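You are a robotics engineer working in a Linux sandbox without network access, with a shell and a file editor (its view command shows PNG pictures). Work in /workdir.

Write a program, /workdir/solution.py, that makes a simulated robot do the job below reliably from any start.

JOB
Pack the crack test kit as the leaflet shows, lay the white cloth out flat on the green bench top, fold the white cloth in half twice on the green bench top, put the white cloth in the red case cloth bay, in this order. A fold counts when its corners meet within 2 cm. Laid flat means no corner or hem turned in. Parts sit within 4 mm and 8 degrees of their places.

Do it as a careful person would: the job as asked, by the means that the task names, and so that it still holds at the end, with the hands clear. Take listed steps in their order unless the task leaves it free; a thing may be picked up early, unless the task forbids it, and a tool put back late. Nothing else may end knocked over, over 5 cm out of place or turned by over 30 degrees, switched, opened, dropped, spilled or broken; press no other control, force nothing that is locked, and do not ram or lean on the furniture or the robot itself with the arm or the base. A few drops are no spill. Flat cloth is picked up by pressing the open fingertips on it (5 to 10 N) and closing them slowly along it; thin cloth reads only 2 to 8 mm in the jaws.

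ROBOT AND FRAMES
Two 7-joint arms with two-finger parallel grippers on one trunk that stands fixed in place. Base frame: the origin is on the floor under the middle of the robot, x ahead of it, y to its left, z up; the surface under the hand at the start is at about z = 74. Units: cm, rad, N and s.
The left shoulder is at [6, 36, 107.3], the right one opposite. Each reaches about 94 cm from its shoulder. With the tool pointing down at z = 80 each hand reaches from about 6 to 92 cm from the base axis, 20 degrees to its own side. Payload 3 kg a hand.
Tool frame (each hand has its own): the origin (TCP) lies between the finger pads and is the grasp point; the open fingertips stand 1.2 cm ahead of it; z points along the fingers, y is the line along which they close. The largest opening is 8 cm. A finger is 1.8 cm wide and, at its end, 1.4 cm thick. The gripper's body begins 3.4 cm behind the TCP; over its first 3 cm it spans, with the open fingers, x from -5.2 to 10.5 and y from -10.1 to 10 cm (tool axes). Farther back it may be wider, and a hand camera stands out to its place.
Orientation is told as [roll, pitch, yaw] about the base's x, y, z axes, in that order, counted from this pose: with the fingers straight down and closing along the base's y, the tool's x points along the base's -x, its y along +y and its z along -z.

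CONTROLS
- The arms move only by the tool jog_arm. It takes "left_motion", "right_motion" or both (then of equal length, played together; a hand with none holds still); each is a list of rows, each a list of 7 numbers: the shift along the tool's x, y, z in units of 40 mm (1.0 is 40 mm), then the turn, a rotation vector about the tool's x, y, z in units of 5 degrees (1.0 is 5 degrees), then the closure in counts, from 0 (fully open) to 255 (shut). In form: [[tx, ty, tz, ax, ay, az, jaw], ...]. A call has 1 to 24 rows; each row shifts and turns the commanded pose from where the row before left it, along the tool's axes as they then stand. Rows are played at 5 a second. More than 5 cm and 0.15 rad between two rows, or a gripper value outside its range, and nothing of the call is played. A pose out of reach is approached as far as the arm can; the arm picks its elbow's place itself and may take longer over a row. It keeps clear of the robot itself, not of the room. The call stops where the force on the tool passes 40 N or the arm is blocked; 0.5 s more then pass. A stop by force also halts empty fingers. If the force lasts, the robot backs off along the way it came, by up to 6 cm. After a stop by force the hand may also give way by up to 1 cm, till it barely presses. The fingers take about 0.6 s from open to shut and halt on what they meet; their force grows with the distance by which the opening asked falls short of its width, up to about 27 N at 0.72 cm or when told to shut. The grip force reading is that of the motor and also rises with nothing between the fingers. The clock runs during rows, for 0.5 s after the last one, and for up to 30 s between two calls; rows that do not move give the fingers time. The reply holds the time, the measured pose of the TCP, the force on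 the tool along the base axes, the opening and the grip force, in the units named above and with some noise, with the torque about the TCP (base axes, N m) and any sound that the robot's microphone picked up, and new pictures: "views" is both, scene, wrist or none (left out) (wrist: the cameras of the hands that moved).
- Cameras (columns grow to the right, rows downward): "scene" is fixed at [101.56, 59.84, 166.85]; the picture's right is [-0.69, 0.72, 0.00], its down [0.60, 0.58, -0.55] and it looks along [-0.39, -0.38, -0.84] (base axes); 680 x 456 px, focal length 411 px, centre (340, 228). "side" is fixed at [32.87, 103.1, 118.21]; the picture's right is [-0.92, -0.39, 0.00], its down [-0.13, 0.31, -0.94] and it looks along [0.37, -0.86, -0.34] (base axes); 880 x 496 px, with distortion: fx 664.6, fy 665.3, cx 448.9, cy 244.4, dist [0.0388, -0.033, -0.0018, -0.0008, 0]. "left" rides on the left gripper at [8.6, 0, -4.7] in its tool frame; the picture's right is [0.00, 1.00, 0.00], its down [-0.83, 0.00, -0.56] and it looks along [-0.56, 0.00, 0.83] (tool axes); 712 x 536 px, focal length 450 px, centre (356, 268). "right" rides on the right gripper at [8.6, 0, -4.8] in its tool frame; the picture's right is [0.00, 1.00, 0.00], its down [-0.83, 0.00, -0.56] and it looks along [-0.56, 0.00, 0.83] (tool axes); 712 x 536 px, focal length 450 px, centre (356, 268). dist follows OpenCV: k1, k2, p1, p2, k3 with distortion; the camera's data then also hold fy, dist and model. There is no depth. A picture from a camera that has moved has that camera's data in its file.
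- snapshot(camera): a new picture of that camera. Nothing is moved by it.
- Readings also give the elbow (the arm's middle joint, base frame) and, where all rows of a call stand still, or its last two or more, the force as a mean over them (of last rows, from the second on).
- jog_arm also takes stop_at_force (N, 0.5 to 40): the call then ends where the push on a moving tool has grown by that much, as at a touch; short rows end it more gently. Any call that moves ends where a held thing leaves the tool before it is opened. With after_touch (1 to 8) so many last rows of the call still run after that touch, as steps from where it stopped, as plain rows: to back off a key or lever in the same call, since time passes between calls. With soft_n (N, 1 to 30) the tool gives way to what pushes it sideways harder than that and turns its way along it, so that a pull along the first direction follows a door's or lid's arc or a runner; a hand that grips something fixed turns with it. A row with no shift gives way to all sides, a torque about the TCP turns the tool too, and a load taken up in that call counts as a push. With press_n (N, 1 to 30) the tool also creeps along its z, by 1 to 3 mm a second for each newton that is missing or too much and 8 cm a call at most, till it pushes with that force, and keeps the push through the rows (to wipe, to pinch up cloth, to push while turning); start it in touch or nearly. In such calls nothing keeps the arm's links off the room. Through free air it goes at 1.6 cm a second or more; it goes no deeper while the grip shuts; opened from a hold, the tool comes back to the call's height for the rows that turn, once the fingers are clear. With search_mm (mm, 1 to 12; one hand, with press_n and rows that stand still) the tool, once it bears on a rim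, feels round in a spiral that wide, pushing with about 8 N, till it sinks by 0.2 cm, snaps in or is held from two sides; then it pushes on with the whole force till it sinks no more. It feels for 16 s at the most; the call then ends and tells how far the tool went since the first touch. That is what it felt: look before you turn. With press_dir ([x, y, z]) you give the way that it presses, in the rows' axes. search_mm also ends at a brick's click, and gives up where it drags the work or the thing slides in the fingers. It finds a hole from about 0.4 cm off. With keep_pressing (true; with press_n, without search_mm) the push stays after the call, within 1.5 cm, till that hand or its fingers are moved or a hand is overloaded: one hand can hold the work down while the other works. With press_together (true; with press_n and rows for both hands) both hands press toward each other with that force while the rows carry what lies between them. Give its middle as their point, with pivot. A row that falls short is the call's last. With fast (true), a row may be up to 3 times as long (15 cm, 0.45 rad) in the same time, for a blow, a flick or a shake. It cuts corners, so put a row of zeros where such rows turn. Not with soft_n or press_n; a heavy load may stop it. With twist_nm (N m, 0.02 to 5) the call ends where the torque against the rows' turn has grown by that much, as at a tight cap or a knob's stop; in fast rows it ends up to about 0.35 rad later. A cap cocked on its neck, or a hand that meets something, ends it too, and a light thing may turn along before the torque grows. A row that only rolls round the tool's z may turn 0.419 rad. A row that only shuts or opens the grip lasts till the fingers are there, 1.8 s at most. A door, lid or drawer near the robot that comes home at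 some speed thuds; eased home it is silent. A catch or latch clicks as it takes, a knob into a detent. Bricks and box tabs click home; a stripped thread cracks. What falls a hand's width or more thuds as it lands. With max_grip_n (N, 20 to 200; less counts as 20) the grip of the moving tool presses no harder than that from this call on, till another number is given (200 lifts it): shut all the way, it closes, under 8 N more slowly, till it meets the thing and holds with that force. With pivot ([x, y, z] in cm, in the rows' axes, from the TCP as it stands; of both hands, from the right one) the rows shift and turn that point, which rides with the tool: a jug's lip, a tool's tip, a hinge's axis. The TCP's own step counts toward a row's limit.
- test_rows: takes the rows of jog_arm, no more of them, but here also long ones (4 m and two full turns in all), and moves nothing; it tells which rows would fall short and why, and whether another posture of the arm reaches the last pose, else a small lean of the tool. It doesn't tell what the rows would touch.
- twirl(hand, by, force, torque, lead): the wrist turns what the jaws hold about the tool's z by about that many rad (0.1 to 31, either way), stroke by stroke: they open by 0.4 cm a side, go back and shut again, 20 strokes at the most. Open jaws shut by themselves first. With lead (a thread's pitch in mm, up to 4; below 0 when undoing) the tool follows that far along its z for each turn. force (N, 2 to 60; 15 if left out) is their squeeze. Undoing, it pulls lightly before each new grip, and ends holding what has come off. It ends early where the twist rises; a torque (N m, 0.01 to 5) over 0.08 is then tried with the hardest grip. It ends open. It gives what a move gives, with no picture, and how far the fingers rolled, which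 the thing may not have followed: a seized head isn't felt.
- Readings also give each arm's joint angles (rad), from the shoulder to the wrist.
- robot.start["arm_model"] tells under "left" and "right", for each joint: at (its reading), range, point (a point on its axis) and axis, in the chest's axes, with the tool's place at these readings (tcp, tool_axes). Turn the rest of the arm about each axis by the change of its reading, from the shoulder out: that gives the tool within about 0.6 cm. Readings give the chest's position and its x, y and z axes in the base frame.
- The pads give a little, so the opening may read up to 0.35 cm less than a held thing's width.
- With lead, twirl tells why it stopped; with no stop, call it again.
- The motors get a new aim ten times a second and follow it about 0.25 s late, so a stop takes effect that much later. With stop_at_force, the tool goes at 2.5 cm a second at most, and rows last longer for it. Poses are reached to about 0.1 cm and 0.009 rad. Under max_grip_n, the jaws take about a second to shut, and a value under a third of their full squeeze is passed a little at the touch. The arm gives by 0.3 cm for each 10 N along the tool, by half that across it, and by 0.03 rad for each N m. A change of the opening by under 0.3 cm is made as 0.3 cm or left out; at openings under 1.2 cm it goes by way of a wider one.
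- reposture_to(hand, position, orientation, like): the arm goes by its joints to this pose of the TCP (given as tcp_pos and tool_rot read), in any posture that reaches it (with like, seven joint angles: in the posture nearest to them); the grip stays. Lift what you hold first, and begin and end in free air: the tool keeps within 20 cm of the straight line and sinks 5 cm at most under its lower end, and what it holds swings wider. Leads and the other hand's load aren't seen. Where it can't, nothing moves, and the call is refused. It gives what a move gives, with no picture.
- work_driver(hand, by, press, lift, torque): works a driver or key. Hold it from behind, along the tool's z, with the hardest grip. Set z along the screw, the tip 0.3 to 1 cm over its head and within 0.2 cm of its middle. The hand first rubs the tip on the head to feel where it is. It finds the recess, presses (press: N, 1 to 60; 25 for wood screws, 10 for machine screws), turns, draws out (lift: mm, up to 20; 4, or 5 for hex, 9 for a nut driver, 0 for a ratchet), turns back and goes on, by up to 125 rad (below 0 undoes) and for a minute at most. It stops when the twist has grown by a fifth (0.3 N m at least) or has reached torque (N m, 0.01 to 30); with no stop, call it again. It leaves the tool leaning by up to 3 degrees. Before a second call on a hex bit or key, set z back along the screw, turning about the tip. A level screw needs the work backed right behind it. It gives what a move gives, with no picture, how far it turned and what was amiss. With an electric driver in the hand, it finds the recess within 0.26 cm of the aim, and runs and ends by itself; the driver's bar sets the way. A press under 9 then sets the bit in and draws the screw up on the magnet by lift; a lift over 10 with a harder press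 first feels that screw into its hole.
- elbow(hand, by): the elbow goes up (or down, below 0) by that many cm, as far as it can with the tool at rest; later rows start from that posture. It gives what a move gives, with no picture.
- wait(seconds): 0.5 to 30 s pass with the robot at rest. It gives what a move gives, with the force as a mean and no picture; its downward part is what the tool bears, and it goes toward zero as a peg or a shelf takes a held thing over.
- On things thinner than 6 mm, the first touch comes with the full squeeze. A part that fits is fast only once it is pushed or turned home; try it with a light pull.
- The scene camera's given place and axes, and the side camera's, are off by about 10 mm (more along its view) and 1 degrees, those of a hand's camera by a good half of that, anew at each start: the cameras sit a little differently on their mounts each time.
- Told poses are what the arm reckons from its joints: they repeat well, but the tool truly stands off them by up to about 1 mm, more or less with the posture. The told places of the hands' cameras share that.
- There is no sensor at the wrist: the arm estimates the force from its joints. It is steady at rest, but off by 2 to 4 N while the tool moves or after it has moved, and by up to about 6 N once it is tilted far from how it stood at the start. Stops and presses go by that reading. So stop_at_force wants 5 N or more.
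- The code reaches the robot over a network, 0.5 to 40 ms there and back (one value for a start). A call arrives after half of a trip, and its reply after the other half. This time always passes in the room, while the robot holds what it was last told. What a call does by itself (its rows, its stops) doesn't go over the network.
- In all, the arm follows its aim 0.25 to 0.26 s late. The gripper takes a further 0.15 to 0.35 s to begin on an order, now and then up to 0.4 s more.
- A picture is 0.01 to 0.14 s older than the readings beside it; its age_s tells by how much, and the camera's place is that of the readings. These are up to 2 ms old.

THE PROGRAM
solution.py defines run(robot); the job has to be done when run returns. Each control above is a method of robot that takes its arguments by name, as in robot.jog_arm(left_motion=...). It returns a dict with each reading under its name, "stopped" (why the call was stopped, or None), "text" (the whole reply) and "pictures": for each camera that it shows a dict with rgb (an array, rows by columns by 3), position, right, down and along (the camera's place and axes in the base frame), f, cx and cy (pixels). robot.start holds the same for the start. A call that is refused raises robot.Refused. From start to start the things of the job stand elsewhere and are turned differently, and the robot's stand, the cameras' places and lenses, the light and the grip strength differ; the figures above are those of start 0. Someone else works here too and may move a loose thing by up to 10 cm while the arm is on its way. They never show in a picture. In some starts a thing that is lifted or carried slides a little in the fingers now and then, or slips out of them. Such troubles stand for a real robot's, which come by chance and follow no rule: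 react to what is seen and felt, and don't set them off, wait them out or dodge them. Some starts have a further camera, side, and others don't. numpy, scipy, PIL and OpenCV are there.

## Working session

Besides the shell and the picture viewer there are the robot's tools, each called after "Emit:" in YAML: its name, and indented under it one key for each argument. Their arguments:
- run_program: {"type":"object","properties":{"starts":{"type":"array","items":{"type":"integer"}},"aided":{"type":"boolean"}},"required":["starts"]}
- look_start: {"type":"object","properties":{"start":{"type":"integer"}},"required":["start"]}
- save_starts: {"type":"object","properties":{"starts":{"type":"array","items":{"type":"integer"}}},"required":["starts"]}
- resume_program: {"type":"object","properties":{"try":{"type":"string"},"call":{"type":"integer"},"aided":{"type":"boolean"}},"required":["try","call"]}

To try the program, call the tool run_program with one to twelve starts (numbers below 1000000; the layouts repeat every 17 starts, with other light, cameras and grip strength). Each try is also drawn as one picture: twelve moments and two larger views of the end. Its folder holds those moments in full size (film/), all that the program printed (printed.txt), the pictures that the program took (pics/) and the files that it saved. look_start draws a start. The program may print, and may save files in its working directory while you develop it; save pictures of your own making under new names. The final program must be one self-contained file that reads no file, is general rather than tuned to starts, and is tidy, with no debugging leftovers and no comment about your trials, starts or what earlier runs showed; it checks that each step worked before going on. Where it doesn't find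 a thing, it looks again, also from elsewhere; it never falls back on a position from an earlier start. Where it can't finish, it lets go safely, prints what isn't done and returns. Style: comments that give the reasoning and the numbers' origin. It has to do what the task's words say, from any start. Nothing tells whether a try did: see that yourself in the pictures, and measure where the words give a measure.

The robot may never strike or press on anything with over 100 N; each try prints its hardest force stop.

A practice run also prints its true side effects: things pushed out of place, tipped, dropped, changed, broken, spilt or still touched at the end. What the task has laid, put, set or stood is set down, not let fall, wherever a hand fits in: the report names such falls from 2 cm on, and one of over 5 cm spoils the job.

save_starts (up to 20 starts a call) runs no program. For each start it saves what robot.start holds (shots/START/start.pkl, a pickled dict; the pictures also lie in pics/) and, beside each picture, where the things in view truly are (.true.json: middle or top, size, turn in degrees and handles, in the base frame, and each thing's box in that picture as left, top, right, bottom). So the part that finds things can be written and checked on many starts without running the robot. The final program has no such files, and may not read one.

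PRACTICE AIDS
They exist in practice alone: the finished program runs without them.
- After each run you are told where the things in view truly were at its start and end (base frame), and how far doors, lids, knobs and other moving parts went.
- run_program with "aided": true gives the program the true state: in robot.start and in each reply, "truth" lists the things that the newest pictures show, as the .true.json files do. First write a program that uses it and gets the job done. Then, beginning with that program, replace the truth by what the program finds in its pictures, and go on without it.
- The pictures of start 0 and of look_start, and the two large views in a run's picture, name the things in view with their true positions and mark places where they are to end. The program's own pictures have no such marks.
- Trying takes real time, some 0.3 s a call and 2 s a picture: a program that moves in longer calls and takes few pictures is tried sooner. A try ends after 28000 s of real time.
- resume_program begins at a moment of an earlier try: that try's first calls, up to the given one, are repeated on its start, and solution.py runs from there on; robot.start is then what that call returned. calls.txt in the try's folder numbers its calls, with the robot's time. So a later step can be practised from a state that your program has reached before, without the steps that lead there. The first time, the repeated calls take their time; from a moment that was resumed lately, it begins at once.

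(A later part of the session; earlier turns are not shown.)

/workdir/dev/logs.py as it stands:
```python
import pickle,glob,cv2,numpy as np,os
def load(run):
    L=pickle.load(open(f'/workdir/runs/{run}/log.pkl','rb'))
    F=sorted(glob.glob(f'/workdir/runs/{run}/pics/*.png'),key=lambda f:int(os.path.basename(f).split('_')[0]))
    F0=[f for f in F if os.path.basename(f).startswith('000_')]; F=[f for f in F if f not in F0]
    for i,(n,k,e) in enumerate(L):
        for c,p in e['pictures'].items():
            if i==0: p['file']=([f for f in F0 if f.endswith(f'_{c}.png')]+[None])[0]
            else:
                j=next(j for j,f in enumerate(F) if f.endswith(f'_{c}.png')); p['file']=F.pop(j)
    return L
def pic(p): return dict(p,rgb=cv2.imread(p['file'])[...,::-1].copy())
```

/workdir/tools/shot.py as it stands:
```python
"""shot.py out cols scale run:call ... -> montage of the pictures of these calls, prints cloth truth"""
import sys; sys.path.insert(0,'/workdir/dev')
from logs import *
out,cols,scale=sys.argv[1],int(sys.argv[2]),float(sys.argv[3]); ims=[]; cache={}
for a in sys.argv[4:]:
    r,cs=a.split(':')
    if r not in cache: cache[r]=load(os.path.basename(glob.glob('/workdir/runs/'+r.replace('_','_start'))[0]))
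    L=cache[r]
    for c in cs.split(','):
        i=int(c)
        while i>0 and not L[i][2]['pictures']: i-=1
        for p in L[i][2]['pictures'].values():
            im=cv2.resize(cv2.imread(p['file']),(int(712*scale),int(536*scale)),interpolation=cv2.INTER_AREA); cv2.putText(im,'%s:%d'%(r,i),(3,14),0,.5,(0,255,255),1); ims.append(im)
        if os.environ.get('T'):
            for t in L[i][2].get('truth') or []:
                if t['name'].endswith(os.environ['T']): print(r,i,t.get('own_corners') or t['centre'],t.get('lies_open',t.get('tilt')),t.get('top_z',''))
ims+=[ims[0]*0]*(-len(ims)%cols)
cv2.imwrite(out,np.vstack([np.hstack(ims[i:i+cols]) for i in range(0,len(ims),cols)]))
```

View /workdir/view/a.png

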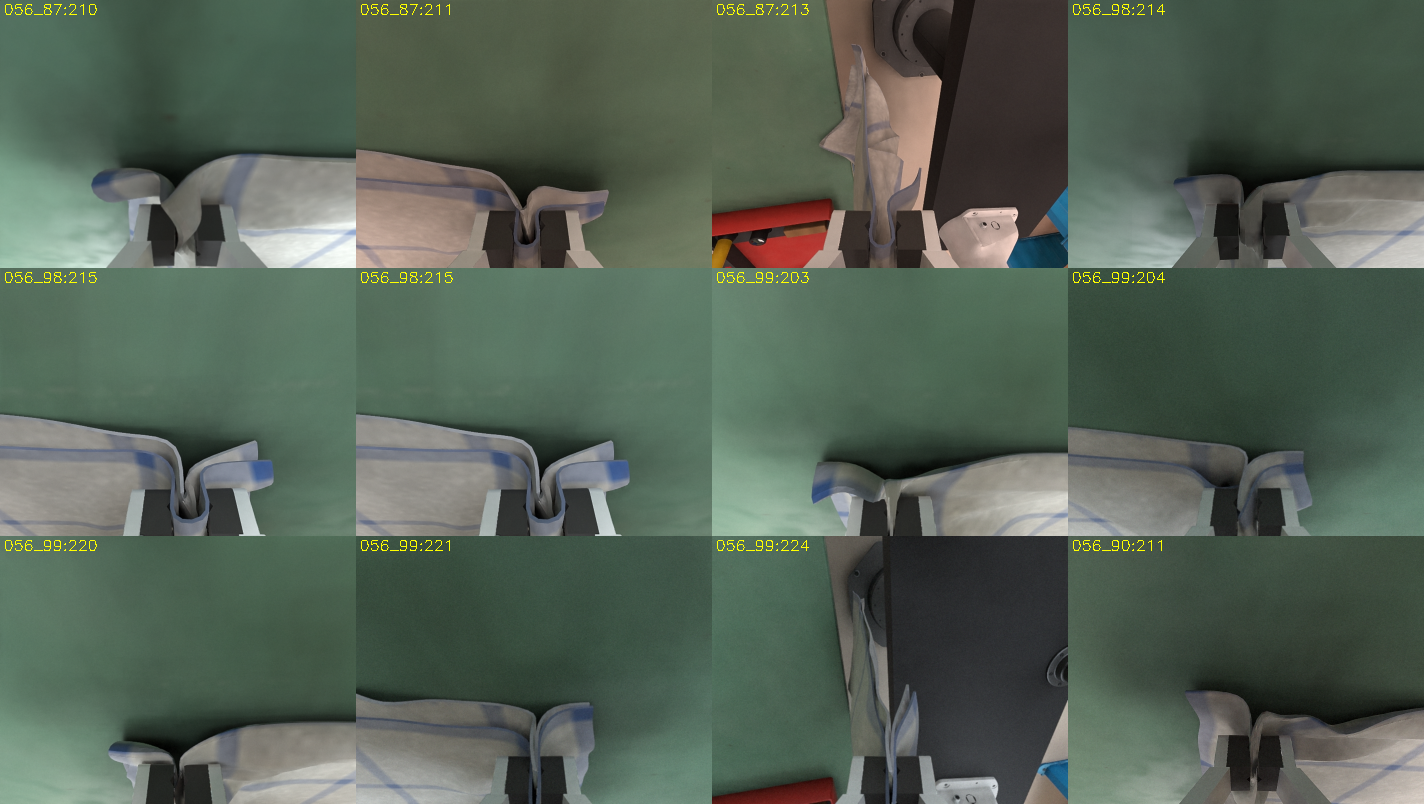

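```bash
cd /workdir && python - <<'E'
import pickle,glob,numpy as np,re
for d in sorted(glob.glob('/workdir/runs/056_start*')):
    L=pickle.load(open(d+'/log.pkl','rb'))
    for i,(n,k,e) in enumerate(L):
        if k.get('press_n',0)==20 and len(k['right_motion'])==13:
            s=d[-8:]+' %d '%i
            for j in range(i+1,i+9):
                n,k,e=L[j]
                if n!='jog_arm': continue
                s+=' |%d%s%s L%.2f/%.0f R%.2f/%.0f'%(len(k.get('right_motion',[])),'p' if 'press_n' in k else '','S' if e['stopped'] else '',e['left_width'],e['left_grip_force'],e['right_width'],e['right_grip_force'])
                if e['right_tcp_pos'][2]>90: break
            print(s)
L=pickle.load(open('/workdir/runs/056_start87/log.pkl','rb'))
for i in (208,209): print([round(8*(1-r[6]/255),1) for r in L[i][1]['right_motion']],L[i][2]['text'][:300])
E
```

```text
start100 226  |6p L0.60/11 R1.17/24 |3 L0.29/26 R1.14/25 |2 L0.29/26 R1.17/24 |22p L6.19/0 R6.19/0 |4 L6.19/0 R6.24/0 |0 L8.01/0 R6.24/0
start100 243  |6p L0.36/26 R1.22/25 |3 L0.36/26 R1.12/23 |23 L0.36/26 R1.12/23
start101 218  |6p L1.00/38 R0.81/30 |3 L0.95/35 R0.41/13 |21 L0.97/35 R0.41/14
_start85 236  |6p L0.30/33 R1.00/31 |3 L0.26/33 R0.96/31 |2 L0.26/33 R0.97/30 |22p L6.13/0 R6.18/0 |4 L6.18/0 R6.22/0 |0 L7.78/0 R6.22/0
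_start85 253  |6p L0.33/28 R0.61/12 |3 L0.33/29 R0.38/33 |21 L0.33/28 R0.39/33
_start86 201  |6p L0.61/10 R1.23/22 |3 L0.30/23 R1.21/21 |2 L0.30/23 R1.21/22 |22p L6.19/0 R6.19/0 |4 L6.25/0 R6.23/0 |0 L7.75/0 R6.23/0
_start86 218  |6p L0.38/23 R1.25/21 |3 L0.36/23 R1.17/19 |23 L0.36/23 R1.20/20
_start87 207  |6p L0.86/30 R1.06/38 |3 L0.80/28 R1.04/37 |23 L0.80/27 R1.04/36
_start88 208  |6p L0.40/9 R1.24/26 |3 L0.38/9 R1.20/24 |24 L0.38/8 R1.17/23
_start90 208  |6p L0.62/19 R0.80/5 |3 L0.32/43 R0.39/39 |23 L0.32/43 R0.39/39
_start93 235  |6p L0.90/5 R0.99/40 |3 L0.35/28 R0.99/40 |20 L0.35/29 R0.99/40
_start95 205  |6p L0.73/25 R0.44/15 |3 L0.31/7 R0.42/14 |2 L0.29/7 R0.42/14 |22p L6.19/0 R6.19/0 |4 L6.21/0 R6.24/0 |0 L7.83/0 R6.24/0
_start95 222  |6p L0.44/38 R0.39/41 |3 L0.42/37 R0.36/41 |24 L0.42/37 R0.36/41
_start96 315  |6p L0.85/30 R1.07/39 |3 L0.78/28 R1.00/36 |22 L0.78/27 R1.00/37
_start98 211  |6p L1.10/22 R1.26/20 |3 L1.04/22 R1.25/20 |24 L1.06/22 R1.25/20
_start99 200  |6p L0.30/43 R1.00/36 |3 L0.28/43 R0.85/30 |2 L0.28/43 R0.88/30 |22p L6.15/0 R6.22/0 |4 L6.17/0 R6.25/0 |0 L7.78/0 R6.25/0
_start99 217  |6p L0.40/16 R0.85/8 |3 L0.40/15 R0.38/38 |24 L0.40/15 R0.38/38
[5.7, 4.7, 3.7, 2.7, 0.0, 0.0] t: 392.6
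left_tcp_pos: [54.67, -0.94, 75.6]
left_tool_rot: [0.0, -0.202, -1.605]
left_wrist_force: [-0.2, 0.8, 18.9]
left_mean force: [-1.76, 1.29, 20.08]
left_moment: [-0.03, -0.01, -0.04]
left_width: 0.86
left_grip_force: 30.4
left_joint angles: [0.171, 0.761, 0.426, 2.007, -0.314, 0.349, -0.84]
l
[0.0, 0.0, 0.0] t: 393.8
left_tcp_pos: [54.41, -0.8, 76.79]
left_tool_rot: [-0.004, -0.201, -1.606]
left_wrist_force: [-0.4, -0.8, -1.1]
left_moment: [0.16, -0.14, -0.21]
left_width: 0.8
left_grip_force: 27.6
left_joint angles: [0.155, 0.726, 0.443, 2.03, -0.304, 0.365, -0.841]
left_elbow: [31.71, 28.41, 126.0]
rig
```

```bash
cd /workdir && for s in 90 101 99; do echo == $s; grep -E "CLOTH (hanging|laid|near end|landing|landed|released|square)|\] near end" runs/056_start$s/notes.txt | cut -c1-165; done; python tools/shot.py view/a.png 4 0.5 056_90:217,219,220,222,223,225,226,230,231,234 056_99:229,230,232,233,235,236,240,241,244
```

```text
== 90
[214 410s] CLOTH hanging 2.8 [[29.2, -16.5, 95.8], [31.8, -16.1, 69.7], [29.8, -16.7, 69.2], [29.1, -17.0, 95.7]] 0.06 101.10
[217 417s] CLOTH laid 23.2 [[73.1, -16.1, 78.9], [51.1, -14.0, 74.1], [50.1, -13.1, 74.1], [73.1, -16.5, 78.7]] 0.35 84.00
[220 420s] near end [ 49.   -13.84] 0.00 {'left': np.float64(2.050000000000007), 'right': -0.0}
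[220 420s] CLOTH near end 7.7 [[55.6, -16.4, 78.4], [50.1, -13.7, 74.1], [49.1, -12.7, 74.1], [55.6, -16.8, 78.0]] 0.25 82.70
[223 423s] CLOTH landing 2.8 [[47.2, -12.4, 75.5], [49.9, -13.3, 74.1], [48.9, -12.4, 74.2], [48.2, -13.0, 74.5]] 0.23 79.70
[226 425s] CLOTH landed 2.9 [[48.9, -12.5, 74.1], [51.7, -13.4, 74.0], [50.7, -12.5, 74.0], [49.3, -11.9, 74.1]] 0.24 78.80
[231 433s] CLOTH released 9.1 [[49.0, -11.0, 74.2], [57.7, -13.3, 74.1], [56.6, -12.4, 74.1], [49.0, -10.6, 74.2]] 0.31 78.70
[235 442s] CLOTH square 9.1 [[49.0, -11.0, 74.2], [57.7, -13.3, 74.1], [56.6, -12.4, 74.1], [49.0, -10.6, 74.2]] 0.31 78.70
== 101
[224 421s] CLOTH hanging 4.5 [[33.5, -17.2, 96.0], [37.3, -14.7, 68.9], [37.7, -15.7, 67.4], [34.1, -16.5, 94.8]] 0.09 100.40
[227 427s] CLOTH laid 25.3 [[73.0, -17.2, 79.5], [49.6, -16.2, 74.1], [47.9, -16.2, 74.1], [73.2, -16.6, 78.5]] 0.38 83.70
[230 431s] near end [ 47.7  -16.39] 0.00 {'left': np.float64(-0.2499999999999849), 'right': np.float64(-1.2999999999999812)}
[230 431s] CLOTH near end 8.0 [[55.0, -17.0, 79.3], [49.5, -16.2, 74.1], [47.8, -16.2, 74.1], [55.8, -16.7, 77.2]] 0.26 82.40
[233 434s] CLOTH landing 3.9 [[45.6, -15.5, 76.4], [49.4, -16.2, 74.1], [47.7, -16.1, 74.1], [46.5, -15.2, 74.2]] 0.24 79.40
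[236 436s] CLOTH landed 3.7 [[47.4, -15.7, 74.3], [50.7, -16.2, 74.1], [48.9, -16.3, 74.1], [47.1, -15.4, 74.1]] 0.24 77.50
[241 447s] CLOTH released 7.5 [[48.7, -16.4, 74.3], [56.2, -16.5, 74.1], [54.3, -16.6, 74.1], [49.0, -16.1, 74.1]] 0.28 76.90
[244 455s] CLOTH square 7.5 [[48.7, -16.4, 74.3], [56.2, -16.5, 74.1], [54.3, -16.6, 74.1], [49.0, -16.1, 74.1]] 0.28 76.90
== 99
[224 432s] CLOTH hanging 2.2 [[19.1, -13.9, 96.4], [21.2, -14.5, 69.7], [19.7, -13.0, 67.7], [19.3, -13.9, 95.8]] 0.06 101.30
[227 440s] CLOTH laid 26.2 [[73.8, -13.1, 78.7], [50.4, -13.6, 74.1], [48.0, -11.4, 74.1], [74.2, -12.9, 78.1]] 0.38 84.20
[230 444s] near end [ 47.85 -11.64] 0.00 {'left': np.float64(-0.5499999999999838), 'right': np.float64(-1.1499999999999817)}
[230 444s] CLOTH near end 8.5 [[55.9, -13.2, 78.1], [50.4, -13.6, 74.1], [48.0, -11.4, 74.1], [56.4, -12.9, 77.3]] 0.26 82.80
[233 447s] CLOTH landing 3.7 [[47.2, -11.8, 75.2], [50.4, -13.6, 74.1], [48.0, -11.4, 74.1], [48.1, -11.6, 74.2]] 0.22 79.80
[236 448s] CLOTH landed 3.3 [[47.9, -12.0, 74.3], [50.2, -13.5, 74.1], [47.7, -11.3, 74.1], [47.8, -11.5, 74.2]] 0.22 78.50
[241 457s] CLOTH released 6.1 [[48.3, -11.9, 74.1], [54.2, -13.5, 74.1], [51.7, -11.6, 74.1], [51.3, -11.9, 74.2]] 0.25 77.60
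[244 464s] CLOTH square 6.1 [[48.3, -11.9, 74.1], [54.2, -13.5, 74.1], [51.7, -11.6, 74.1], [51.3, -11.9, 74.2]] 0.25 77.60
```

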